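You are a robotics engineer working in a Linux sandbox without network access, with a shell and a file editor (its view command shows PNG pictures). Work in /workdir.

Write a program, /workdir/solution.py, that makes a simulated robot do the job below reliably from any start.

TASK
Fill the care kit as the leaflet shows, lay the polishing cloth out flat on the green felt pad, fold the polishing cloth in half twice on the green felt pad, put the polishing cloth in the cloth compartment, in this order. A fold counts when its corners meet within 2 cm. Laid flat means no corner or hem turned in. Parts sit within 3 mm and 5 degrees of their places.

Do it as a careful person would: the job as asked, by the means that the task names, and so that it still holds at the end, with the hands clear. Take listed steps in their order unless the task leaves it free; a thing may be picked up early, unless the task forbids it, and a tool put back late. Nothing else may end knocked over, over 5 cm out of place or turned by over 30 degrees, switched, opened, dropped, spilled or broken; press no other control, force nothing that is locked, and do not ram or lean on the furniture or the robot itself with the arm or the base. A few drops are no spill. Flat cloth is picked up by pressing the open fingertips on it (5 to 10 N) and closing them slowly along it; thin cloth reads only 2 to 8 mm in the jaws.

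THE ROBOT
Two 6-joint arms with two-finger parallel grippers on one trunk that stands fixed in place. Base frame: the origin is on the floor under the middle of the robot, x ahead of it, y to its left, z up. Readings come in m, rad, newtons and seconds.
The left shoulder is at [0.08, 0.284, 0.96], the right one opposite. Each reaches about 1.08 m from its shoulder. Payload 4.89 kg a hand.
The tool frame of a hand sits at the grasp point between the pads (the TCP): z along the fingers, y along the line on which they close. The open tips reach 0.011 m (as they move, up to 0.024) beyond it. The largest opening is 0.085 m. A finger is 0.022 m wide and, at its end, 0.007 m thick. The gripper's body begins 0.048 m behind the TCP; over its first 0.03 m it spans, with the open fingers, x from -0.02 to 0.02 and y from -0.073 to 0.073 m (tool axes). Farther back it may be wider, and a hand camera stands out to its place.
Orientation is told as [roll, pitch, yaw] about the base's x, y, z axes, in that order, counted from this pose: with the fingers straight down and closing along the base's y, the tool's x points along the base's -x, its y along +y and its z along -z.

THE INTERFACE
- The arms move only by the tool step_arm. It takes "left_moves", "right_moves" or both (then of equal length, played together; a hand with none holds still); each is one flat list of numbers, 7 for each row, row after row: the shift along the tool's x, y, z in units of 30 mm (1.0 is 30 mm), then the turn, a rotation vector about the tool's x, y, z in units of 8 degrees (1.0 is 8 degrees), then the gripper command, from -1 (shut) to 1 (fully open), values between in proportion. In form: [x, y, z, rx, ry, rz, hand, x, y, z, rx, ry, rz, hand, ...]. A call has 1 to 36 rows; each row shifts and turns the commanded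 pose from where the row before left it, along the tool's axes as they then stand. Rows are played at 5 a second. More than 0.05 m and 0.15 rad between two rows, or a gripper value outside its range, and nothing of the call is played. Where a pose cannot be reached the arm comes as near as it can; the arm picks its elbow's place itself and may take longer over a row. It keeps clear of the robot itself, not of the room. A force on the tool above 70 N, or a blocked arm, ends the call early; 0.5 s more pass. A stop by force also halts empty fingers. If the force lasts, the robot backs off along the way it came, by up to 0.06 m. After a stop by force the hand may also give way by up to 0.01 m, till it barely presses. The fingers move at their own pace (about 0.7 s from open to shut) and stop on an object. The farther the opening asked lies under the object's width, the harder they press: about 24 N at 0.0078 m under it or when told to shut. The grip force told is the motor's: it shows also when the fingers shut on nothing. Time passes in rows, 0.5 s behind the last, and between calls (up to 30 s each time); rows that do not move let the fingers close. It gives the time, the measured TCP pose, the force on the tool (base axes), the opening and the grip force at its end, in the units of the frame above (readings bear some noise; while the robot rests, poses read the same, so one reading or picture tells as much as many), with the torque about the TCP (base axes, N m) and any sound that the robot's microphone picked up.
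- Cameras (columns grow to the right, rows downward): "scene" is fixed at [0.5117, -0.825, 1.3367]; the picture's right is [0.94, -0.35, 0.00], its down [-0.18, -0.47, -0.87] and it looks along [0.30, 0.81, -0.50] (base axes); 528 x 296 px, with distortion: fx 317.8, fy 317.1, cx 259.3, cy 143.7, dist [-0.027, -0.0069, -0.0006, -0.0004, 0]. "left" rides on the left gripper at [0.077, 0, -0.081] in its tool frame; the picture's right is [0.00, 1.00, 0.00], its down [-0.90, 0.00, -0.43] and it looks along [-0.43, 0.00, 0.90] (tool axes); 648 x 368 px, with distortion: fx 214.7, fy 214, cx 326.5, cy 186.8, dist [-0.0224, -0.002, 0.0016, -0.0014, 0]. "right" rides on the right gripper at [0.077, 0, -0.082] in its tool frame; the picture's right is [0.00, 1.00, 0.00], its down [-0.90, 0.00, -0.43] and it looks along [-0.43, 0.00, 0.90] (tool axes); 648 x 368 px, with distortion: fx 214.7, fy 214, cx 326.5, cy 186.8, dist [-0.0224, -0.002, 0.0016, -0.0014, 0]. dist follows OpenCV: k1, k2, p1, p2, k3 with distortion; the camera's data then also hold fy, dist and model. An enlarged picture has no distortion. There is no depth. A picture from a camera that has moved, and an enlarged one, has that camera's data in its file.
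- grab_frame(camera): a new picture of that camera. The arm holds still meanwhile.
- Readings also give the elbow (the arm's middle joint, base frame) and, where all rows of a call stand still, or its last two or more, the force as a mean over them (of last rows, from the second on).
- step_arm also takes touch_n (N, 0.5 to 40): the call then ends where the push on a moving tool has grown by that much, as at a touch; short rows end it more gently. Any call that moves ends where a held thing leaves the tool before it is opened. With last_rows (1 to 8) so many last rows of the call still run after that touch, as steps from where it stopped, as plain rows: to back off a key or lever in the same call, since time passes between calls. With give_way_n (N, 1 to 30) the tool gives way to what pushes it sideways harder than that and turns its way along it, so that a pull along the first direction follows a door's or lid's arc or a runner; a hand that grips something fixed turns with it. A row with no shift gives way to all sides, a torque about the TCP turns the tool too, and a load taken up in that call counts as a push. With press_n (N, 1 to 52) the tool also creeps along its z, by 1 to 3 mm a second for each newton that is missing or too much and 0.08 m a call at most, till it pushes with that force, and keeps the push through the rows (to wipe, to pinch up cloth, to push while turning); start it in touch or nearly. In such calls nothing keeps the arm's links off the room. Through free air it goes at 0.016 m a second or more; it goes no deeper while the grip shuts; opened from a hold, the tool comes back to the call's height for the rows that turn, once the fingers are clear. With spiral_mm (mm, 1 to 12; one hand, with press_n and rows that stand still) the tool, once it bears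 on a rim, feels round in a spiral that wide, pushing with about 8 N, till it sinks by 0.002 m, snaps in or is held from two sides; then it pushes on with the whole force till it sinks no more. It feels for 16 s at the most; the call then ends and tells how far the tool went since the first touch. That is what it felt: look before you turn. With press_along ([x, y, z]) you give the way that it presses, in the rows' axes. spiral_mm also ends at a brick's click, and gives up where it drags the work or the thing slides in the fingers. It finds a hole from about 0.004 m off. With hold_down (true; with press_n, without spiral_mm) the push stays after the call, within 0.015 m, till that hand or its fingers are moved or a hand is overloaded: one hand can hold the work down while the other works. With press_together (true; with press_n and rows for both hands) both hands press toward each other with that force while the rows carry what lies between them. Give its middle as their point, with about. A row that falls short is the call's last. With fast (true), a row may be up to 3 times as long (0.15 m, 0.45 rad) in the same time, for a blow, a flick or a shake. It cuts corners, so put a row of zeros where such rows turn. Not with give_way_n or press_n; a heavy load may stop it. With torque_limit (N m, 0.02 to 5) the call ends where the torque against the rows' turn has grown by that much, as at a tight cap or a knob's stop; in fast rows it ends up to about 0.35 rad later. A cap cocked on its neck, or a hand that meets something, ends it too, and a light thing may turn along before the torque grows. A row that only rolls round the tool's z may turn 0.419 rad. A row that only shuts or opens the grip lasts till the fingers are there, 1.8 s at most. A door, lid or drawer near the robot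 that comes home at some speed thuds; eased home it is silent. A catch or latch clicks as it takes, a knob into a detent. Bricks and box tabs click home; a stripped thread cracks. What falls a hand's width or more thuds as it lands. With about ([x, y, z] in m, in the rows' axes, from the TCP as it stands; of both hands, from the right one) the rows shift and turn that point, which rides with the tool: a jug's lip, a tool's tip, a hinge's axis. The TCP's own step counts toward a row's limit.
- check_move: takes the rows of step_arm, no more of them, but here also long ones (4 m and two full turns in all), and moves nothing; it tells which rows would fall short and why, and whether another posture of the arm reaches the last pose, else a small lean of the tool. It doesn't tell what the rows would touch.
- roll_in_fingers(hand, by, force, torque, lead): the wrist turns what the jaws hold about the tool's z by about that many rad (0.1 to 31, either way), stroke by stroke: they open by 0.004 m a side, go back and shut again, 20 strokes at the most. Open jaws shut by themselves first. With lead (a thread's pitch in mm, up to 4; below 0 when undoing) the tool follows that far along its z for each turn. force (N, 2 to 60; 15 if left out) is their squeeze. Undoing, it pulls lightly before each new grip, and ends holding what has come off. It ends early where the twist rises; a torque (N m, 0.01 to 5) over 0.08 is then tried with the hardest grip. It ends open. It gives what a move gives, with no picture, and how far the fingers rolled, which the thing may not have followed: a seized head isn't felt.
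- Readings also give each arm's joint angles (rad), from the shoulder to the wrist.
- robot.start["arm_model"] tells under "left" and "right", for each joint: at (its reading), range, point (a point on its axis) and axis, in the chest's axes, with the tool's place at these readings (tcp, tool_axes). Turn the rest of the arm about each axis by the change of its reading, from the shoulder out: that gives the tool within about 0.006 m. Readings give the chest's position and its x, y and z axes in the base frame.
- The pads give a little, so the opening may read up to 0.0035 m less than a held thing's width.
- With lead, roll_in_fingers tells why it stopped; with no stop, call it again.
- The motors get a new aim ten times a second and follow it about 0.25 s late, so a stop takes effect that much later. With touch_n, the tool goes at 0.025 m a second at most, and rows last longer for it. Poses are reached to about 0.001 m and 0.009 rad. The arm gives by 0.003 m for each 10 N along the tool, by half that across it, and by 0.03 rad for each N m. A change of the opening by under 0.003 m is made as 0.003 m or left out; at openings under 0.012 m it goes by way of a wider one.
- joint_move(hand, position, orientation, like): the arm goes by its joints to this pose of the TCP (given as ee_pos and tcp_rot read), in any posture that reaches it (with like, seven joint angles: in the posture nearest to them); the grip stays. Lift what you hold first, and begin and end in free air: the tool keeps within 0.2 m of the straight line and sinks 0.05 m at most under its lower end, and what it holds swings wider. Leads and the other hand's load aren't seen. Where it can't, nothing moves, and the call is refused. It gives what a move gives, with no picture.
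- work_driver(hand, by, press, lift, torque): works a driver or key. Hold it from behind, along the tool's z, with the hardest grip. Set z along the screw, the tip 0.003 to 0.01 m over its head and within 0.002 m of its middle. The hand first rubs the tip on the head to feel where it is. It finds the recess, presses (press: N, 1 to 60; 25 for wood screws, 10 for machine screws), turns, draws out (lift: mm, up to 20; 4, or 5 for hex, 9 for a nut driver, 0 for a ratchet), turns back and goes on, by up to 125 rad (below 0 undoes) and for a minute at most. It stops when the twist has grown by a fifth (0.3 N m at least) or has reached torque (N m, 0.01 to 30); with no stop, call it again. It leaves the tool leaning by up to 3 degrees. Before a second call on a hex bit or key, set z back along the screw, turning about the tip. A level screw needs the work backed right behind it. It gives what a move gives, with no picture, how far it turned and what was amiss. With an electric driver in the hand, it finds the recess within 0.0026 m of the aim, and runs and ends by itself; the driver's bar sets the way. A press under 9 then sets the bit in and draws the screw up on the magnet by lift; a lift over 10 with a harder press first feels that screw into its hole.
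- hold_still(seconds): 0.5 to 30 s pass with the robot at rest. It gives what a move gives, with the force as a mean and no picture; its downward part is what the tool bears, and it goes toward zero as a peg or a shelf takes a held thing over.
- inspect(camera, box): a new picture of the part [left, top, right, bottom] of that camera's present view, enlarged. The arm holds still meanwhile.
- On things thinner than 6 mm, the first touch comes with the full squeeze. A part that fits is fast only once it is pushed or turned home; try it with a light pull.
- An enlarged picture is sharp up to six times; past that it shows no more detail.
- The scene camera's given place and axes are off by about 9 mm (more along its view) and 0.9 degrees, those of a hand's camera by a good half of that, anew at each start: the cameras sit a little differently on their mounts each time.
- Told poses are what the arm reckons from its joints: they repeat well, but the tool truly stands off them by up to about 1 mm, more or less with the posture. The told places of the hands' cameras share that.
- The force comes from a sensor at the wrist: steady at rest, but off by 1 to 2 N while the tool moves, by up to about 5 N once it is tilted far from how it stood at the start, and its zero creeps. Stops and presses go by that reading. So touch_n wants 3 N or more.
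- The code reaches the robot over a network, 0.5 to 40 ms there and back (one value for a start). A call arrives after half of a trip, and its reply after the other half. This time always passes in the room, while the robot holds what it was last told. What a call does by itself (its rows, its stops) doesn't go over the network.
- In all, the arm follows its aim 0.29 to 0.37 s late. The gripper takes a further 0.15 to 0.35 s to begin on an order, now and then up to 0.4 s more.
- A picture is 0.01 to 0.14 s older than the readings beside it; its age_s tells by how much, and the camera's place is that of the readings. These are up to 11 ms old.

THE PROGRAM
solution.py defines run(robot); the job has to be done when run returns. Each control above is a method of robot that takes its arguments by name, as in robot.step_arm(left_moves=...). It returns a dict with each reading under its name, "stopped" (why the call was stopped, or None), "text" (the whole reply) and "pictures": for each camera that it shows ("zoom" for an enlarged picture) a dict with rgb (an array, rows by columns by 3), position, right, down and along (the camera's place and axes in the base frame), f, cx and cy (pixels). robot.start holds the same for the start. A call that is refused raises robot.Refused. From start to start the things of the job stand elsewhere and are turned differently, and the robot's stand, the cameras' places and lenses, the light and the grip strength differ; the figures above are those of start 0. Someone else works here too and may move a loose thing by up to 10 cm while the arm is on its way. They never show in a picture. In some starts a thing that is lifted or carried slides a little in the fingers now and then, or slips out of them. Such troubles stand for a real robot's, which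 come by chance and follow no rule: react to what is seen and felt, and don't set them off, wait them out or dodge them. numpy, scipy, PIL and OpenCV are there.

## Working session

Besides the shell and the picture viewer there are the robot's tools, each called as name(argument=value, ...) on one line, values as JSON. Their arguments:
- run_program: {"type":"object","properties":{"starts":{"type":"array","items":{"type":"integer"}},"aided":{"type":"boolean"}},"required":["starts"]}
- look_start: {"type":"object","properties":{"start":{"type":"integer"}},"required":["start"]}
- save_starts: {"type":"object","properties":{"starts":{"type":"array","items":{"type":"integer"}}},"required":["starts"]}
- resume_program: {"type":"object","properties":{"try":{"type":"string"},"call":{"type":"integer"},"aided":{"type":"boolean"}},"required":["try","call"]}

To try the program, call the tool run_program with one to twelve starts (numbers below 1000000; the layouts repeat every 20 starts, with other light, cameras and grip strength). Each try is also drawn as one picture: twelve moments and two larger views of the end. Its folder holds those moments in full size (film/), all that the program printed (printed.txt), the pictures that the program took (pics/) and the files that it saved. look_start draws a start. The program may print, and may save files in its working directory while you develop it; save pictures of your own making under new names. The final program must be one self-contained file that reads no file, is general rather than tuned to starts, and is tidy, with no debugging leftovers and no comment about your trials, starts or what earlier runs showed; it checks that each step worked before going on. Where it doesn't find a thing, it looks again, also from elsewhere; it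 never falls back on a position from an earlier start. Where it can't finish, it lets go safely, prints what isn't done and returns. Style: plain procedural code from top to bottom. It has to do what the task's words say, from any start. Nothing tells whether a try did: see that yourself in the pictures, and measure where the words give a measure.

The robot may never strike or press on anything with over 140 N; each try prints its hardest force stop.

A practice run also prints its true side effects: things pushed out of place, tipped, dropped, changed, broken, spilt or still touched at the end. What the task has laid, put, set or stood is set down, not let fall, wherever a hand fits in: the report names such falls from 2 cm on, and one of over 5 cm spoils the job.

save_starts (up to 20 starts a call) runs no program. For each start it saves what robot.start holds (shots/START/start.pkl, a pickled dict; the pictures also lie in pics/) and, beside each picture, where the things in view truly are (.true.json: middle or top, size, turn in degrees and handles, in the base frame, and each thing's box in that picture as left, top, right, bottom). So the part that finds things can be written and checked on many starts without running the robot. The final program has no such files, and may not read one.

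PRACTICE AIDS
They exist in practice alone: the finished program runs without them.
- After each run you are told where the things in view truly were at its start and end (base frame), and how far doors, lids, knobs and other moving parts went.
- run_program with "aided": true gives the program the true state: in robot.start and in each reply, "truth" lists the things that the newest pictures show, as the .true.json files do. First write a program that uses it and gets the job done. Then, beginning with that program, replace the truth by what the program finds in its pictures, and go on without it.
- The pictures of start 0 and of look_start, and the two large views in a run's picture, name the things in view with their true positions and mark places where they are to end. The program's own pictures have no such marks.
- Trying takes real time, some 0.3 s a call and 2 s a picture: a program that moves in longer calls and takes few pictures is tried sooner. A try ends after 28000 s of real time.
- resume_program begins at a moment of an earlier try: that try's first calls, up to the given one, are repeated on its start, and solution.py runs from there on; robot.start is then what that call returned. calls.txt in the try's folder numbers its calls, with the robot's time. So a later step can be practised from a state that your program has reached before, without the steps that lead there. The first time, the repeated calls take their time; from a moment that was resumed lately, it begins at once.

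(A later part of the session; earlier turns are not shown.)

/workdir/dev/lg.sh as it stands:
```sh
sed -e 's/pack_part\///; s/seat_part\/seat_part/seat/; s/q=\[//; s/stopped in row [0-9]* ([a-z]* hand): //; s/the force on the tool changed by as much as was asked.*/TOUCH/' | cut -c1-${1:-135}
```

View /workdir/runs/085_start134/film.png

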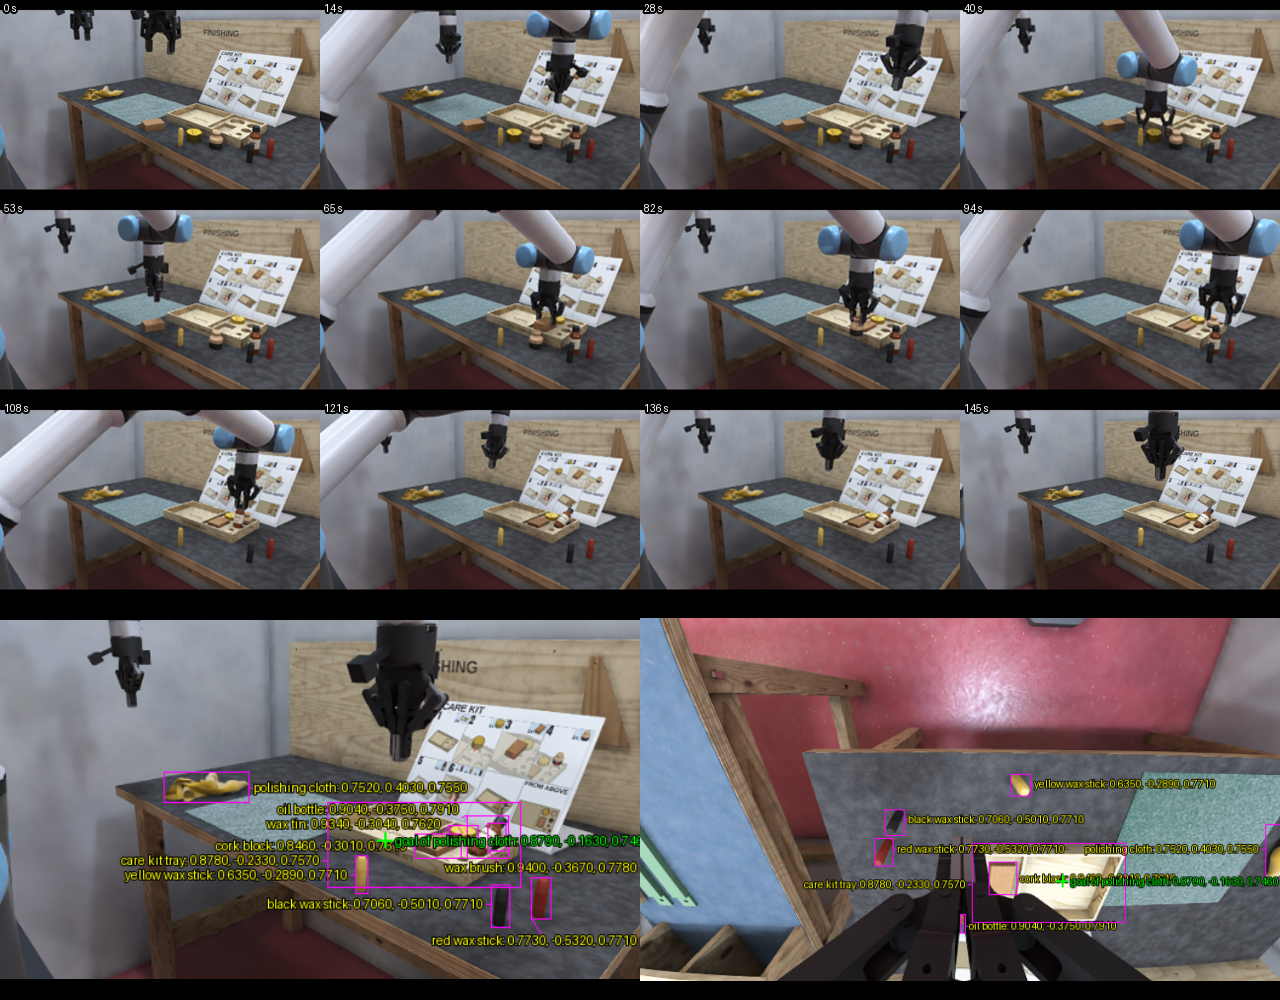

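```bash
cd /workdir; grep -n -B4 -A16 "left the tool" runs/085_start130/log.txt | dev/lg.sh 175; echo; grep -n -B3 -A12 "left the tool" runs/085_start121/log.txt | grep -v "PIC\|overview r\|sight_tray r" | dev/lg.sh 175; grep -h "^   held" runs/085_start1{21,30,34}/log.txt; grep -B6 -A6 "! held oil" runs/085_start130/log.txt | dev/lg.sh 175
```

```text
67-#51 t=75.9 pick_part r 0.6841, -0.5499, 0.8107, 0.002, -0.002, -0.009] F=[0.0, -0.1, 0.4] w=0.048  
68-#52 t=78.0 pick_part r 0.685, -0.5509, 0.7794, -0.005, 0.0, 0.003] F=[0.0, 0.0, 0.2] w=0.048  
69-#53 t=79.7 pick_part/set_grip r 0.6849, -0.551, 0.7798, -0.005, 0.0, 0.002] F=[0.1, 0.0, 0.6] w=0.0285  
70-#54 t=81.0 carry_part r 0.6847, -0.5506, 0.8217, -0.005, 0.0, 0.003] F=[0.4, 0.1, 0.0] w=0.0285  
71:#55 t=82.7 carry_part r 0.8276, -0.4627, 0.8219, 0.002, -0.002, -0.003] F=[0.0, 0.0, 0.6] w=0.0 the held thing left the tool; the commanded pose is now the 
72-#56 t=84.4 set_grip r 0.8279, -0.4622, 0.8218, 0.002, 0.0, -0.003] F=[-0.4, 0.4, 0.2] w=0.0326  
73-#57 t=85.2 find_and_pack/rise r 0.8278, -0.4622, 0.8573, 0.002, 0.0, -0.003] F=[-0.4, 0.7, -0.2] w=0.0326  
74-#58 t=87.1 find_and_pack/sight_tray r 0.7122, -0.27, 0.9798, 0.002, -0.094, -0.0002] F=[-0.2, 0.0, -0.2] w=0.0326  
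75-#59 PIC 016_sight_tray right
76-   ! sight_tray [0.8623, -0.2662, 0.7393, 0.0021]
77-#60 t=89.1 find_and_pack/overview r 0.7121, -0.1861, 0.959, 0.002, -0.206, -0.0004] F=[-0.2, -0.2, 0.0] w=0.0  
78-#61 PIC 017_overview right
79-#62 t=91.2 find_and_pack/overview r 0.7111, -0.4868, 0.9595, -0.009, -0.199, 0.0018] F=[-0.4, -0.1, 0.2] w=0.0  
80-#63 PIC 018_overview right
81-   spot {'wax brush': 0, 'oil bottle': 1, 'red wax stick': 1, 'yellow wax stick': 0, 'black wax stick': 1}
82-   plan {'turn': 0.0, 'along': 0.0, 'width': 0.028, 'lean': 0.0, 'end': 0.0, 'start': 0.0, 'open': 0.048, 'room': 0.014}
83-#64 t=94.0 pick_part r 0.7581, -0.4959, 0.8571, 0.002, -0.004, 0.002] F=[0.0, 0.1, 0.2] w=0.048  
84-#65 PIC 019_pick_part right
85-   fit wax brush [0.7585, -0.4956, 0.7393, 0.0] 0.88 err [0.5, 0.4] [0.758, -0.496, 0.77]
86-#66 t=95.3 pick_part r 0.7585, -0.4955, 0.8106, 0.002, 0.002, -0.003] F=[-0.2, -0.4, 0.5] w=0.048  
87-#67 t=97.3 pick_part r 0.7589, -0.4956, 0.7801, 0.002, 0.002, -0.003] F=[0.2, 0.1, 0.4] w=0.048  

49-#37 t=57.8 pick_part r 0.7417, -0.076, 0.7788, 0.038, -0.0049, -0.0022] F=[0.3, -0.7, 1.1] w=0.0703  
50-#38 t=59.5 pick_part r 0.7419, -0.0756, 0.7554, 0.039, 0.0018, 0.0041] F=[-0.3, 0.6, 0.1] w=0.0703  
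51-#39 t=61.7 pick_part/set_grip r 0.742, -0.0756, 0.7557, 0.039, 0.0018, 0.0041] F=[-0.1, 0.2, 0.3] w=0.05  
52:#40 t=63.2 carry_part r 0.7421, -0.0747, 0.8033, 0.039, 0.0018, 0.0041] F=[-0.5, -0.2, -0.6] w=0.0389 the held thing left the tool; the commanded pose is now the 
53-#41 t=65.1 set_grip r 0.7422, -0.0747, 0.8035, 0.039, 0.0018, 0.0041] F=[0.0, -0.2, -0.7] w=0.0548  
54-#42 t=66.1 find_and_pack/rise r 0.7424, -0.075, 0.8573, 0.037, 0.0009, 0.004] F=[0.1, 0.1, -1.3] w=0.0548  
57-   ! sight_tray [0.9127, -0.173, 0.7395, -0.008]
62-   spot {'cork block': 3, 'wax brush': 1, 'oil bottle': 1, 'red wax stick': 0, 'yellow wax stick': 6, 'black wax stick': 2}
63-   plan {'turn': 0.0, 'along': 0.0, 'width': 0.05, 'lean': 0.0, 'end': 0.0, 'start': 0.105, 'open': 0.07, 'room': 0.002}
64-#49 t=77.2 pick_part r 0.7417, -0.0808, 0.8579, 0.101, -0.0022, 0.0018] F=[0.0, 0.0, 0.1] w=0.0707  
--
99-#75 t=115.5 pick_part r 0.7343, -0.3161, 0.8415, -0.002, -0.004, -0.004] F=[-0.1, 0.7, -0.4] w=0.0548  
100-#76 t=118.7 pick_part r 0.7346, -0.3163, 0.7773, -0.002, 0.003, 0.002] F=[0.1, 0.3, -0.8] w=0.0544  
101-#77 t=121.0 pick_part/set_grip r 0.7345, -0.3162, 0.7774, -0.002, 0.003, 0.002] F=[0.6, 0.1, -0.7] w=0.034  
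102:#78 t=122.3 carry_part r 0.7346, -0.316, 0.8209, -0.002, 0.005, 0.002] F=[-0.7, -0.3, -1.3] w=0.0215 the held thing left the tool; the commanded pose is now the 
103-#79 t=123.9 set_grip r 0.7346, -0.316, 0.8209, -0.002, 0.005, 0.002] F=[-0.6, 0.0, -0.8] w=0.0389  
104-#80 t=124.9 find_and_pack/rise r 0.7344, -0.3163, 0.8577, -0.002, 0.005, 0.002] F=[0.7, 0.3, -0.6] w=0.0389  
107-   ! sight_tray [0.9118, -0.1705, 0.7395, -0.0102]
112-   spot {'oil bottle': 2, 'red wax stick': 1, 'yellow wax stick': 4, 'black wax stick': 3}
113-   plan {'turn': 0.0, 'along': 0.0, 'width': 0.034, 'lean': 0.0, 'end': 0.0, 'start': 0.0, 'open': 0.054, 'room': 0.013}
114-#87 t=134.3 pick_part r 0.7335, -0.3173, 0.8574, 0.0, 0.0, -0.005] F=[0.2, 0.0, 0.1] w=0.0536  
   held wax tin [-0.6, -0.1, 0.9] 93.0
   held cork block [0.9, 0.5, 0.2] -90.0
   held wax brush [-0.3, -0.3, -0.6] 166.0
   held oil bottle [-1.4, 0.7, -0.2] 142.0
   held red wax stick [-0.4, -0.1, 0.3] -86.0
   held yellow wax stick [0.3, 0.2, 0.3] 150.0
   held black wax stick [0.1, 0.0, 0.8] -63.0
   held wax tin [-0.3, 0.1, 1.5] -58.0
   held cork block [-2.1, 0.3, 0.9] -90.0
   held wax brush [-1.4, -0.2, 0.3] -101.0
   held oil bottle [-0.8, -0.6, -6.2] -123.0
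   held red wax stick [-1.1, 0.2, 0.8] -58.0
   held yellow wax stick [-1.0, 0.5, -0.4] -126.0
   held black wax stick [-0.4, 0.0, 1.2] 141.0
   held wax tin [-1.6, -0.4, 0.6] 46.0
   held cork block [-0.6, 0.3, 0.7] 90.0
   held wax brush [-1.2, -0.1, 1.0] -84.0
#80 t=117.6 pick_part/set_grip r 0.6762, -0.2581, 0.7786, -0.0, 0.002, -0.004] F=[0.1, 0.0, 0.3] w=0.0336  
#81 t=119.3 carry_part r 0.6761, -0.2582, 0.8504, -0.0, 0.002, -0.004] F=[0.2, 0.2, -1.0] w=0.0333  
#82 t=121.5 carry_part r 0.8668, -0.4014, 0.8496, 0.009, 0.005, 0.004] F=[-0.2, 0.3, -0.7] w=0.0333  
#83 PIC 022_pack_part right
   tray True [0.8614, -0.2666, 0.7393, 0.0062] [('oil bottle', [0.866, -0.402, 0.85], -123.0), ('care kit tray', [0.862, -0.267, 0.757], -90.0)]
   held oil bottle [-0.8, -0.6, -6.2] -123.0
   ! held oil bottle [-0.8, -0.6, -6.2]
#84 t=122.9 seat_part/lower_onto r 0.866, -0.4017, 0.8095, 0.009, 0.0, -0.003] F=[-0.1, -0.2, -0.8] w=0.0333  
#85 t=125.3 seat_part/lower_onto r 0.8662, -0.4016, 0.7913, 0.009, 0.0, -0.002] F=[0.2, -0.1, 0.4] w=0.0333 TOUCH
#86 t=126.6 seat r 0.8663, -0.4016, 0.7913, 0.009, 0.0, -0.002] F=[0.2, 0.0, 1.0] w=0.0333 TOUCH
#87 t=128.1 set_grip r 0.8663, -0.4016, 0.7913, 0.009, -0.002, -0.002] F=[0.1, 0.0, 0.0] w=0.0397  
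#88 t=129.1 find_and_pack/rise r 0.8663, -0.4016, 0.8574, 0.009, 0.0, -0.002] F=[-0.2, 0.0, 0.4] w=0.0397  
   plan {'turn': 0.0, 'along': 0.0, 'width': 0.018, 'lean': 0.0, 'end': 0.0, 'start': 0.0, 'open': 0.038, 'room': 0.006}
```

```bash
cd /workdir; sed -n '/STATE flat/,$p' runs/085_start128/log.txt | dev/lg.sh 230 | head -24; echo; sed -n '/STATE strip/,$p' runs/085_start136/log.txt | dev/lg.sh 260 | grep -v "PIC\|cloth (\|corners"
```

```text
STATE flat 149
   = flat True draws 1 strokes 4 ((0.752, 0.98), [291, 292, 292, 294, 410, 417])
#150 t=262.9 pinch_middles/pinch l 0.9894, 0.1512, 0.7565, -0.086, 0.2421, -0.0209] F=[-1.0, 0.3, 0.0] w=0.0327  
#150 t=262.9 pinch_middles/pinch r 0.726, 0.1718, 0.754, -0.077, 0.1007, -0.0078] F=[0.8, 0.3, 0.4] w=0.0327  
#151 t=264.4 pinch_middles/pinch l 0.9895, 0.1526, 0.7469, -0.086, 0.2401, -0.0207] F=[-1.3, -0.4, 1.1] w=0.0327 TOUCH
#152 t=265.9 pinch_middles/pinch r 0.7269, 0.1715, 0.7461, -0.077, 0.0987, -0.0076] F=[0.3, 0.3, 0.4] w=0.0327 TOUCH
#153 t=274.5 pinch_middles/pinch l 0.9893, 0.151, 0.7475, -0.0882, 0.2439, -0.0235] F=[0.9, -2.8, 6.3] w=0.0059  
#153 t=274.5 pinch_middles/pinch r 0.727, 0.172, 0.7472, -0.0799, 0.1078, -0.0066] F=[2.2, 0.9, 6.3] w=0.002  
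#154 t=275.5 clamped/set_grip l 0.9893, 0.151, 0.7475, -0.0882, 0.2439, -0.0235] F=[0.9, -2.8, 6.2] w=0.0059  
#154 t=275.5 clamped/set_grip r 0.727, 0.172, 0.7472, -0.0799, 0.1078, -0.0066] F=[2.3, 1.0, 6.5] w=0.002  
#155 t=277.0 pinch_middles/pinch l 0.9887, 0.1533, 0.748, -0.077, 0.2353, -0.0182] F=[-1.0, -0.7, 0.9] w=0.002  
#155 t=277.0 pinch_middles/pinch r 0.7261, 0.1717, 0.7472, -0.0802, 0.0953, -0.0127] F=[0.5, 0.4, 2.0] w=0.002  
#156 t=278.6 let_go/set_grip l 0.9887, 0.1533, 0.7481, -0.077, 0.2353, -0.0182] F=[-0.8, -0.6, 0.3] w=0.03  
#156 t=278.6 let_go/set_grip r 0.7259, 0.1717, 0.7467, -0.0802, 0.0953, -0.0127] F=[0.3, 0.8, 0.7] w=0.03  
#157 t=280.1 pinch/let_go l 0.9852, 0.1534, 0.8415, -0.0768, 0.2335, -0.016] F=[-0.4, -1.0, -0.3] w=0.03  
#157 t=280.1 pinch/let_go r 0.7251, 0.1717, 0.8412, -0.0802, 0.0953, -0.0127] F=[0.7, 0.4, -1.1] w=0.03  
   = pinch False [0.03, 0.03]
#158 t=282.1 fold_cloth/watch_pad r 0.6631, -0.0554, 1.0182, 0.0004, 0.0019, 0.354] F=[-0.1, 0.6, -0.4] w=0.0  
#159 t=283.9 smoothed_corners/look_down l 0.8455, 0.1651, 1.0387, 0.002, 0.002, 0.002] F=[-0.3, -0.6, -0.1] w=0.0  
#160 PIC 032_look_down left
   cloth ([[1.01, 0.284, 0.744], [0.985, 0.019, 0.746], [0.696, 0.036, 0.744], [0.717, 0.308, 0.745]], 0.762, 0.92) [266, 273, 290, 294, 394, 400]
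   corners [[1.008, 0.285], [0.718, 0.308], [0.7, 0.039], [0.988, 0.023]] blunt 0.013 area 0.923
#161 t=286.7 smoothed_corners/stroke l 0.9842, 0.2666, 0.7578, 0.0001, 0.159, -0.0238] F=[-0.9, -0.3, 1.1] w=0.0  
#162 t=288.3 smoothed_corners/stroke l 0.9846, 0.2664, 0.7467, 0.0001, 0.159, -0.0238] F=[-0.4, -0.2, 1.1] w=0.0 TOUCH

STATE strip 160
   = strip True [0.266, 0.152] 0.972 [[-3, 6, 6], [-4, -3, 3], [-286, -2, -26], 'max', 9]
#161 t=290.4 grasp_hem/follow_hem l 0.6011, 0.1639, 0.7382, -1.6154, 1.0955, -0.1045] F=[-0.4, 1.2, 1.2] w=0.0564  
#161 t=290.4 grasp_hem/follow_hem r 0.6023, 0.0626, 0.7376, 1.8326, 1.0224, 0.5079] F=[-3.0, 1.8, 1.5] w=0.0564  
#162 t=294.2 grasp_hem/follow_hem l 0.5831, 0.1625, 0.7474, -1.6162, 1.0967, -0.1018] F=[0.1, 1.5, 1.4] w=0.0019  
#162 t=294.2 grasp_hem/follow_hem r 0.5847, 0.0617, 0.748, 1.8302, 1.026, 0.497] F=[1.7, 1.5, 1.6] w=0.0113  
#163 t=295.3 clamped/set_grip l 0.5831, 0.1625, 0.7474, -1.6162, 1.0967, -0.1018] F=[0.1, 1.6, 1.3] w=0.0019  
#163 t=295.3 clamped/set_grip r 0.5847, 0.0617, 0.748, 1.8302, 1.026, 0.497] F=[1.5, 1.6, 1.4] w=0.0113  
#164 t=298.2 grasp_hem/follow_hem l 0.583, 0.2631, 0.9228, -1.5809, 0.3988, -0.1006] F=[-0.1, 0.4, 0.4] w=0.0564  
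#164 t=298.2 grasp_hem/follow_hem r 0.5852, -0.0388, 0.9218, 1.6742, 0.3714, 0.4199] F=[-0.3, 0.7, -0.4] w=0.0559  
   = hem False [0.0564, 0.0559]
#165 t=302.3 sight_folded/park r 0.5917, -0.3833, 0.9897, -0.005, 0.002, 0.005] F=[-0.2, 0.2, 0.3] w=0.0559  
#166 t=306.0 sight_folded/look_down l 0.7681, 0.1306, 0.9991, 0.004, 0.004, 0.004] F=[-0.7, 0.4, 0.3] w=0.0  
STATE strip 167
   = strip True [0.268, 0.152] 0.967 [[-4, 6, 7], [-5, -3, 1], [-286, -4, -25], 'max', 10]
#168 t=312.0 grasp_hem/follow_hem l 0.6015, 0.1578, 0.7378, -1.6044, 1.0942, -0.0985] F=[0.0, 1.1, 1.5] w=0.0564  
#168 t=312.0 grasp_hem/follow_hem r 0.6009, 0.0596, 0.7369, 1.8487, 1.0092, 0.5158] F=[0.8, 1.1, 0.8] w=0.0559  
#169 t=315.7 grasp_hem/follow_hem l 0.5833, 0.1593, 0.7475, -1.5998, 1.098, -0.0886] F=[-0.1, 1.2, 1.1] w=0.0113  
#169 t=315.7 grasp_hem/follow_hem r 0.584, 0.0598, 0.7475, 1.8431, 1.0184, 0.5178] F=[1.3, 1.8, 1.2] w=0.0019  
#170 t=316.8 clamped/set_grip l 0.5833, 0.1593, 0.7475, -1.5998, 1.098, -0.0886] F=[0.0, 1.4, 1.1] w=0.0113  
#170 t=316.8 clamped/set_grip r 0.584, 0.0598, 0.7475, 1.8431, 1.0184, 0.5178] F=[1.3, 1.9, 1.0] w=0.0019  
#171 t=319.7 grasp_hem/follow_hem l 0.5805, 0.2577, 0.9222, -1.5646, 0.4065, -0.089] F=[-0.4, 0.6, 0.2] w=0.0564  
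#171 t=319.7 grasp_hem/follow_hem r 0.5865, -0.0396, 0.9216, 1.6836, 0.3644, 0.4197] F=[-0.6, 0.6, -0.1] w=0.0564  
   = hem False [0.0564, 0.0564]
#172 t=323.8 sight_folded/park r 0.5915, -0.3842, 0.9894, -0.0, -0.002, 0.002] F=[0.5, -0.3, 0.0] w=0.0564  
#173 t=327.5 sight_folded/look_down l 0.7676, 0.1304, 0.9991, 0.002, -0.005, -0.002] F=[-0.6, 0.5, 0.0] w=0.0  
STATE strip 174
   = strip True [0.267, 0.151] 0.97 [[-4, 6, 7], [-6, -1, 2], [-284, -4, -26], 'max', 10]
#175 t=333.6 grasp_hem/follow_hem l 0.6027, 0.1599, 0.7365, -1.6031, 1.0996, -0.0936] F=[-0.3, 1.7, 1.7] w=0.0559  
#175 t=333.6 grasp_hem/follow_hem r 0.6025, 0.0607, 0.737, 1.8449, 1.0176, 0.5143] F=[-5.2, 1.6, 0.9] w=0.0571  
#176 t=341.7 grasp_hem/follow_hem l 0.5835, 0.16, 0.7476, -1.6039, 1.0993, -0.0969] F=[0.2, 0.8, 1.6] w=0.0024  
#176 t=341.7 grasp_hem/follow_hem r 0.5857, 0.0595, 0.7481, 1.8464, 1.0211, 0.5135] F=[0.8, 2.0, 1.2] w=0.0019  
   = hem True [0.0024, 0.0019]
#177 t=345.2 arch/follow_hem l 0.7335, 0.1622, 0.8124, -1.5382, -0.1463, -0.1012] F=[-0.4, -0.3, -0.4] w=0.0024  
#177 t=345.2 arch/follow_hem r 0.7371, 0.0625, 0.8121, 1.5638, -0.1526, 0.3968] F=[-1.5, -0.6, 0.2] w=0.0019  
#179 t=347.3 arch/follow_hem l 0.8209, 0.1652, 0.7608, -1.546, 0.0025, -0.1] F=[-0.6, 0.1, 0.5] w=0.0024  
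#179 t=347.3 arch/follow_hem r 0.8231, 0.0659, 0.7608, 1.5974, -0.0127, 0.4048] F=[-1.0, -0.4, 0.4] w=0.0019  
#180 t=350.8 fold_again/follow_hem l 0.8513, 0.1668, 0.7887, -1.538, 0.0033, -0.0999] F=[-0.8, 0.0, 0.0] w=0.0305  
#180 t=350.8 fold_again/follow_hem r 0.8537, 0.0662, 0.7884, 1.599, -0.0065, 0.399] F=[-0.6, 0.3, -0.2] w=0.03  
#181 t=352.1 fold_again/follow_hem l 0.8209, 0.2043, 0.8724, -1.546, 0.0025, -0.101] F=[-0.9, 0.2, 0.1] w=0.0305  
#181 t=352.1 fold_again/follow_hem r 0.8252, 0.0254, 0.8708, 1.5956, -0.0127, 0.3988] F=[-0.6, -0.1, -0.1] w=0.03  
#182 t=355.8 fold_cloth/park r 0.5936, -0.3849, 0.9891, 0.003, 0.003, 0.004] F=[0.1, 0.0, -0.1] w=0.03  
#185 t=364.5 sight_folded/park r 0.593, -0.3844, 0.9891, -0.004, 0.002, -0.0] F=[0.6, 0.1, 0.4] w=0.03  
#186 t=366.6 sight_folded/look_down l 0.7715, 0.1297, 0.9588, 0.002, 0.002, 0.0] F=[-0.7, 0.4, 0.4] w=0.0  
STATE packet 187
   = packet True [0.148, 0.15] 0.978 [[0, 3, 3], [5, -2, -1], [-6, 4, 3], 'max', 12]
#188 t=370.3 stow_cloth/park l 0.593, 0.4759, 0.9893, 0.004, 0.002, 0.0] F=[0.0, 0.0, 0.6] w=0.0  
#189 t=372.8 view_tray/look_down r 0.8733, -0.1981, 0.9278, -0.002, -0.004, 0.002] F=[-0.4, 0.0, -0.4] w=0.0  
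   tray True [0.863, -0.2691, 0.7391, -0.003] [('care kit tray', [0.862, -0.269, 0.757], -90.0)]
#191 t=376.1 slide_to_edge/draw_to_edge r 0.7133, 0.1123, 0.7708, 0.007, -0.004, 0.002] F=[0.3, 0.0, 0.7] w=0.0401  
#192 t=379.2 slide_to_edge/draw_to_edge r 0.7261, 0.1126, 0.7467, 0.012, 0.0, -0.002] F=[-1.8, 0.3, 4.3] w=0.0401  
#193 t=380.3 slide_to_edge/draw_to_edge r 0.7259, 0.1127, 0.7465, 0.012, 0.002, -0.002] F=[-1.9, 0.0, 5.2] w=0.0401  
#194 t=385.4 slide_to_edge/draw_to_edge r 0.599, 0.1136, 0.7427, 0.003, 0.004, 0.004] F=[0.3, -0.4, 1.8] w=0.0401  
#195 t=386.9 slide_to_edge/draw_to_edge r 0.5867, 0.1122, 0.742, -0.005, 0.002, -0.005] F=[1.9, -0.2, 5.0] w=0.0401  
#196 t=388.1 slide_to_edge/draw_to_edge r 0.5855, 0.1136, 0.7789, 0.004, -0.005, -0.0] F=[-0.1, 0.1, -0.6] w=0.0401  
#197 t=389.2 slide_to_edge/overhang_at r 0.6571, 0.1126, 0.8092, -0.003, -0.007, -0.002] F=[-0.2, -0.5, -0.1] w=0.0401  
#199 t=390.9 slide_to_edge/draw_to_edge r 0.597, 0.113, 0.7654, 0.005, 0.003, 0.005] F=[0.0, -0.3, 0.5] w=0.0401  
#200 t=393.4 slide_to_edge/draw_to_edge r 0.5971, 0.1131, 0.7444, -0.003, 0.003, 0.005] F=[0.3, -0.3, 1.0] w=0.0401  
#201 t=394.4 slide_to_edge/draw_to_edge r 0.5975, 0.1133, 0.7427, -0.003, 0.003, 0.005] F=[0.5, 0.0, 3.5] w=0.0401  
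#202 t=395.4 slide_to_edge/draw_to_edge r 0.5974, 0.113, 0.7424, -0.004, -0.0, -0.002] F=[1.2, 0.5, 5.1] w=0.0401  
#203 t=396.6 slide_to_edge/draw_to_edge r 0.5866, 0.1129, 0.7408, 0.004, 0.005, 0.002] F=[1.0, 0.9, 6.0] w=0.0403  
#204 t=397.9 slide_to_edge/draw_to_edge r 0.585, 0.1129, 0.7779, -0.005, -0.004, -0.007] F=[0.4, 0.2, -0.3] w=0.0401  
#205 t=399.0 slide_to_edge/overhang_at r 0.6577, 0.113, 0.8089, 0.005, -0.002, -0.002] F=[-0.1, -0.1, -0.1] w=0.0401  
   = slid 0.014 [[1, 3, 3], [6, -4, 0], [-6, 6, 2], 'max', 13]
#208 t=404.5 stow_cloth/grasp_crease r 0.5942, 0.1133, 0.7394, -1.5704, 1.201, 0.0031] F=[1.4, 1.4, 1.1] w=0.048  
#209 t=407.5 stow_cloth/grasp_crease r 0.5859, 0.1136, 0.7422, -1.5744, 1.201, -0.0017] F=[2.7, 2.1, 1.5] w=0.0084  
#210 t=408.6 clamped/set_grip r 0.5859, 0.1136, 0.7421, -1.5744, 1.201, -0.0017] F=[2.6, 2.2, 1.5] w=0.0084  
#211 t=410.6 stow_cloth/grasp_crease r 0.5529, 0.1125, 0.8297, -1.569, 0.799, 0.0014] F=[1.7, 1.7, 0.6] w=0.0485  
   = crease False 0.0485
#212 t=415.2 sight_folded/park r 0.5919, -0.3842, 0.99, -0.002, -0.002, 0.0] F=[-0.3, 0.2, -0.3] w=0.0485  
#213 t=418.6 sight_folded/look_down l 0.7717, 0.1311, 0.959, 0.004, 0.002, 0.0] F=[-0.4, -0.1, 0.4] w=0.0  
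#215 t=422.4 stow_cloth/park l 0.5943, 0.4761, 0.9894, -0.007, -0.002, 0.002] F=[-0.3, 0.3, 0.0] w=0.0  
#216 t=426.1 slide_to_edge/draw_to_edge r 0.6047, 0.1111, 0.7707, -0.03, 0.0, 0.0] F=[0.2, -0.5, 0.8] w=0.0403  
#217 t=429.2 slide_to_edge/draw_to_edge r 0.6163, 0.111, 0.7454, -0.028, -0.0, -0.001] F=[0.0, -0.7, -0.1] w=0.0403  
#218 t=430.3 slide_to_edge/draw_to_edge r 0.6171, 0.1112, 0.7438, -0.028, 0.002, -0.0001] F=[-2.4, -1.1, 7.6] w=0.0408  
#219 t=431.8 slide_to_edge/draw_to_edge r 0.599, 0.1109, 0.7419, 0.001, -0.002, 0.002] F=[1.4, -0.4, 2.5] w=0.0408  
#220 t=433.3 slide_to_edge/draw_to_edge r 0.5858, 0.1109, 0.7409, 0.001, 0.0, 0.0] F=[1.0, -0.3, 4.4] w=0.0408  
#221 t=434.6 slide_to_edge/draw_to_edge r 0.5849, 0.1102, 0.7776, 0.001, -0.004, -0.0] F=[0.2, -0.2, -0.2] w=0.0403  
#222 t=435.6 slide_to_edge/overhang_at r 0.6579, 0.1114, 0.8094, 0.002, 0.0, -0.005] F=[-0.1, 0.0, 0.0] w=0.0403  
   = slid 0.023 [[0, 3, 6], [38, -24, 3], [-26, 6, 0], 'max', 49]
#225 t=441.1 stow_cloth/grasp_crease r 0.5854, 0.1117, 0.7393, -1.5787, 1.204, -0.0044] F=[1.6, 1.7, 0.8] w=0.0485  
#226 t=443.4 stow_cloth/grasp_crease r 0.5768, 0.1112, 0.7425, -1.5673, 1.199, 0.0029] F=[1.9, 1.7, 1.0] w=0.0019  
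   = crease True 0.0019
#227 t=449.7 stow_cloth/lay_in_compartment r 0.7268, -0.1996, 0.9254, -1.5735, 0.499, -0.0034] F=[0.8, 1.6, 0.2] w=0.0019  
#228 t=451.8 stow_cloth/lay_in_compartment r 0.7836, -0.1987, 0.8855, -1.5766, 0.402, 0.0007] F=[0.7, 1.2, 0.7] w=0.0019  
#229 t=455.3 stow_cloth/lay_in_compartment r 0.9209, -0.1998, 0.7623, -1.5688, 0.199, -0.0016] F=[0.6, 0.7, 1.1] w=0.0019  
#230 t=458.2 stow_cloth/lay_in_compartment r 0.929, -0.1994, 0.863, -1.5758, 0.199, -0.003] F=[0.3, 0.7, -0.3] w=0.0221  
#231 t=461.5 view_tray/look_down r 0.8748, -0.1991, 0.9289, 0.0, -0.002, -0.002] F=[-0.3, -0.4, 0.3] w=0.0  
   tray True [0.8627, -0.2688, 0.7391, -0.0032] [('care kit tray', [0.862, -0.269, 0.757], -90.0)]
   = end False [[6, -3, -18], [-152, -172, 14], [65, -68, -4], 'max', 139]
#233 t=462.8 leave/park l 0.5929, 0.4759, 0.9897, 0.002, -0.002, 0.001] F=[-0.7, 0.0, -0.1] w=0.0  
#234 t=465.3 leave/park r 0.5926, -0.3847, 0.9876, -0.002, 0.007, 0.007] F=[0.3, -0.1, 0.2] w=0.0  
```

```bash
cd /workdir && wc -l src/*.py && cat src/00_head.py src/10_motion.py
```

```text
   47 src/00_head.py
  152 src/10_motion.py
  269 src/20_vision.py
  219 src/30_find.py
  103 src/35_survey.py
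  267 src/40_kit.py
  217 src/50_spread.py
  306 src/60_fold.py
   34 src/70_run.py
 1614 total
"""Fill the care kit, lay the polishing cloth flat, fold it twice and put it in its compartment."""
import cv2
import numpy as np
from scipy import ndimage
from scipy.spatial import ConvexHull
from scipy.spatial.transform import Rotation

HANDS = ("left", "right")
UP = np.array([0.0, 0.0, 1.0])
QUARTER = np.pi / 2

# What the robot knows at the moment: last readings, grip commands, camera corrections, things found.
S = {}


def vec(*values):
    return np.array(values, float)


def unit(v):
    return v / (np.linalg.norm(v) + 1e-12)


def heading(angle):
    return vec(np.cos(angle), np.sin(angle), 0)


def bearing(v):
    return float(np.arctan2(v[1], v[0]))


def wrap(angle, period=2 * np.pi):
    return (angle + period / 2) % period - period / 2


def turn(angle):
    return Rotation.from_rotvec([0, 0, angle]).as_matrix()


def at_height(p, z):
    return vec(p[0], p[1], z)


def apart(a, b):
    return float(np.hypot(a[0] - b[0], a[1] - b[1]))


# ---------------------------------------------------------------- moving the arms
#
# A pose is [x, y, z, yaw, lean x, lean y]: the place of the shut fingertips, the turn of the hand
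# about its fingers, and the way in which the fingers are tipped from straight down (rad).

FINGERS_DOWN = np.diag([-1.0, 1.0, -1.0])
TIP = 0.023
WIDEST = 0.085
LONGEST_STRETCH = 0.80


def pose(tip, yaw=0.0, lean=(0.0, 0.0)):
    return vec(tip[0], tip[1], tip[2], yaw, lean[0], lean[1])


def shifted(q, by):
    return q + np.r_[by, 0, 0, 0]


def tool_axes(q):
    return Rotation.from_rotvec([q[5], -q[4], 0]).as_matrix() @ turn(q[3]) @ FINGERS_DOWN


def tip_shortfall(width):
    """How far open fingertips stay behind the place of shut ones."""
    return 0.013 * (width / WIDEST) ** 2.7


def finger_boxes(width):
    """One finger and its half of the gripper's body, as boxes in the tool's axes, from the shut tip."""
    end, half = -tip_shortfall(width), width / 2
    return [((-0.011, half, end - 0.012), (0.011, half + 0.008, end)),
            ((-0.011, half, end - 0.039), (0.011, half + 0.013, end - 0.012)),
            ((-0.014, half, end - 0.057), (0.014, half + 0.027, end - 0.036)),
            ((-0.020, 0.4 * half + 0.003, -0.087), (0.020, 0.5 * half + 0.053, end - 0.058)),
            ((-0.020, 0.0, -0.100), (0.020, 0.047, -0.071))]


def pose_of(tip, axes):
    lean = unit(axes[:2, 2]) * np.arccos(np.clip(-axes[2, 2], -1, 1))
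    return pose(tip, bearing((tool_axes(pose(tip, 0, lean)) @ FINGERS_DOWN).T @ -axes[:, 0]), lean)


def here(hand):
    axes = Rotation.from_euler("xyz", S["now"][hand + "_tcp_rot"]).as_matrix() @ FINGERS_DOWN
    q = pose_of(vec(*S["now"][hand + "_ee_pos"]) + TIP * axes[:, 2], axes)
    outward = arm_plane(hand, q[:3] - 0.265 * axes[:, 2])
    q[3] = outward + wrap(q[3] - outward)
    return q


def opening(hand):
    return S["now"][hand + "_width"]


def arm_plane(hand, wrist):
    """Bearing of the plane in which the arm bends when its wrist is at this point."""
    out = wrist - S["base"][hand]
    side = 0.134 if hand == "left" else -0.134
    return bearing(out) + np.arcsin(np.clip(side / np.hypot(out[0], out[1]), -1, 1))


def stretch(hand, q):
    """Distance that upper arm and forearm have to span for a pose."""
    along = tool_axes(q)[:, 2]
    wrist = q[:3] - 0.265 * along
    across = heading(arm_plane(hand, wrist) + QUARTER)
    span = wrist - 0.1 * unit(np.cross(along, across)) - S["base"][hand]
    return np.linalg.norm(span - across * (span @ across))


def reachable(hand, tip, yaw=0.0, lean=(0.0, 0.0)):
    """The pose, with the fingers tipped outward no more than the arm's reach demands."""
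    outward = unit((tip - S["base"][hand])[:2])
    for extra in np.arange(0, 1.0, 0.02):
        q = pose(tip, yaw, np.add(lean, extra * outward))
        if stretch(hand, q) < LONGEST_STRETCH:
            break
    return q


def rows_between(a, b, count, width):
    rows = []
    points = [a + (b - a) * k / count for k in range(count + 1)]
    for p, q in zip(points, points[1:]):
        was, will = tool_axes(p), tool_axes(q)
        shift = was.T @ (q[:3] - TIP * will[:, 2] - p[:3] + TIP * was[:, 2])
        spin = Rotation.from_matrix(was.T @ will).as_rotvec()
        grip = np.clip(2 * width / WIDEST - 1, -1, 1)
        rows.append([float(v) for v in (*shift / 0.03, *spin / np.radians(8), grip)])
    return rows


def follow(ways, step=0.04, widths=None, **options):
    """Play poses for one hand or, in step, for both. Returns whether the last ones were reached."""
    rows = {hand: [] for hand in ways}
    last = {hand: here(hand) for hand in ways}
    for k in range(len(next(iter(ways.values())))):
        count = 1
        for hand, way in ways.items():
            change = way[k] - last[hand]
            turning = abs(change[3]) + np.linalg.norm(change[4:])
            count = max(count, np.ceil(np.linalg.norm(change[:3]) / step), np.ceil(turning / 0.14))
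        for hand, way in ways.items():
            if widths is not None:
                S["grip"][hand] = widths[k]
            rows[hand] += rows_between(last[hand], way[k], int(count), S["grip"][hand])
            last[hand] = way[k]
    for first in range(0, len(next(iter(rows.values()))), 36):
        moves = {hand + "_moves": sum(rows[hand][first:first + 36], []) for hand in ways}
        S["now"] = S["robot"].step_arm(**moves, **options)
        if S["now"]["stopped"] or "reach" in S["now"]["text"] or "would meet" in S["now"]["text"]:
            break
    return not S["now"]["stopped"] and all(
        np.linalg.norm(here(hand)[:3] - last[hand][:3]) < 0.012 for hand in ways)


def move(hand, *way, step=0.04, width=None, **options):
    if width is not None:
        S["grip"][hand] = width
    return follow({hand: way}, step, **options)


def settle(hand, q):
    """Take out what the arm still lags behind a pose."""
    if np.linalg.norm(here(hand)[:3] - q[:3]) > 0.0014:
        move(hand, q)


def set_grip(hands, width):
    follow({hand: [here(hand)] * 2 for hand in hands}, widths=[width] * 2)


def touched():
    return "as was asked" in (S["now"]["stopped"] or "")


def begin(robot):
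    start = robot.start
    chest = vec(*start["chest position"])
    S.clear()
    S.update(robot=robot, now=start, grey={}, mount={}, grip={}, base={}, camera={})
    for hand in HANDS:
        S["mount"][hand] = np.zeros(6)
        S["grip"][hand] = opening(hand)
        S["base"][hand] = chest + start["arm_model"][hand]["point"][0]
        q, pic = here(hand), start["pictures"][hand]
        view = np.column_stack([pic["right"], pic["down"], pic["along"]])
        lens = {key: pic[key] for key in ("f", "fy", "cx", "cy", "dist") if key in pic}
        S["camera"][hand] = (tool_axes(q).T @ (pic["position"] - q[:3]), tool_axes(q).T @ view, lens, pic["rgb"].shape)
```

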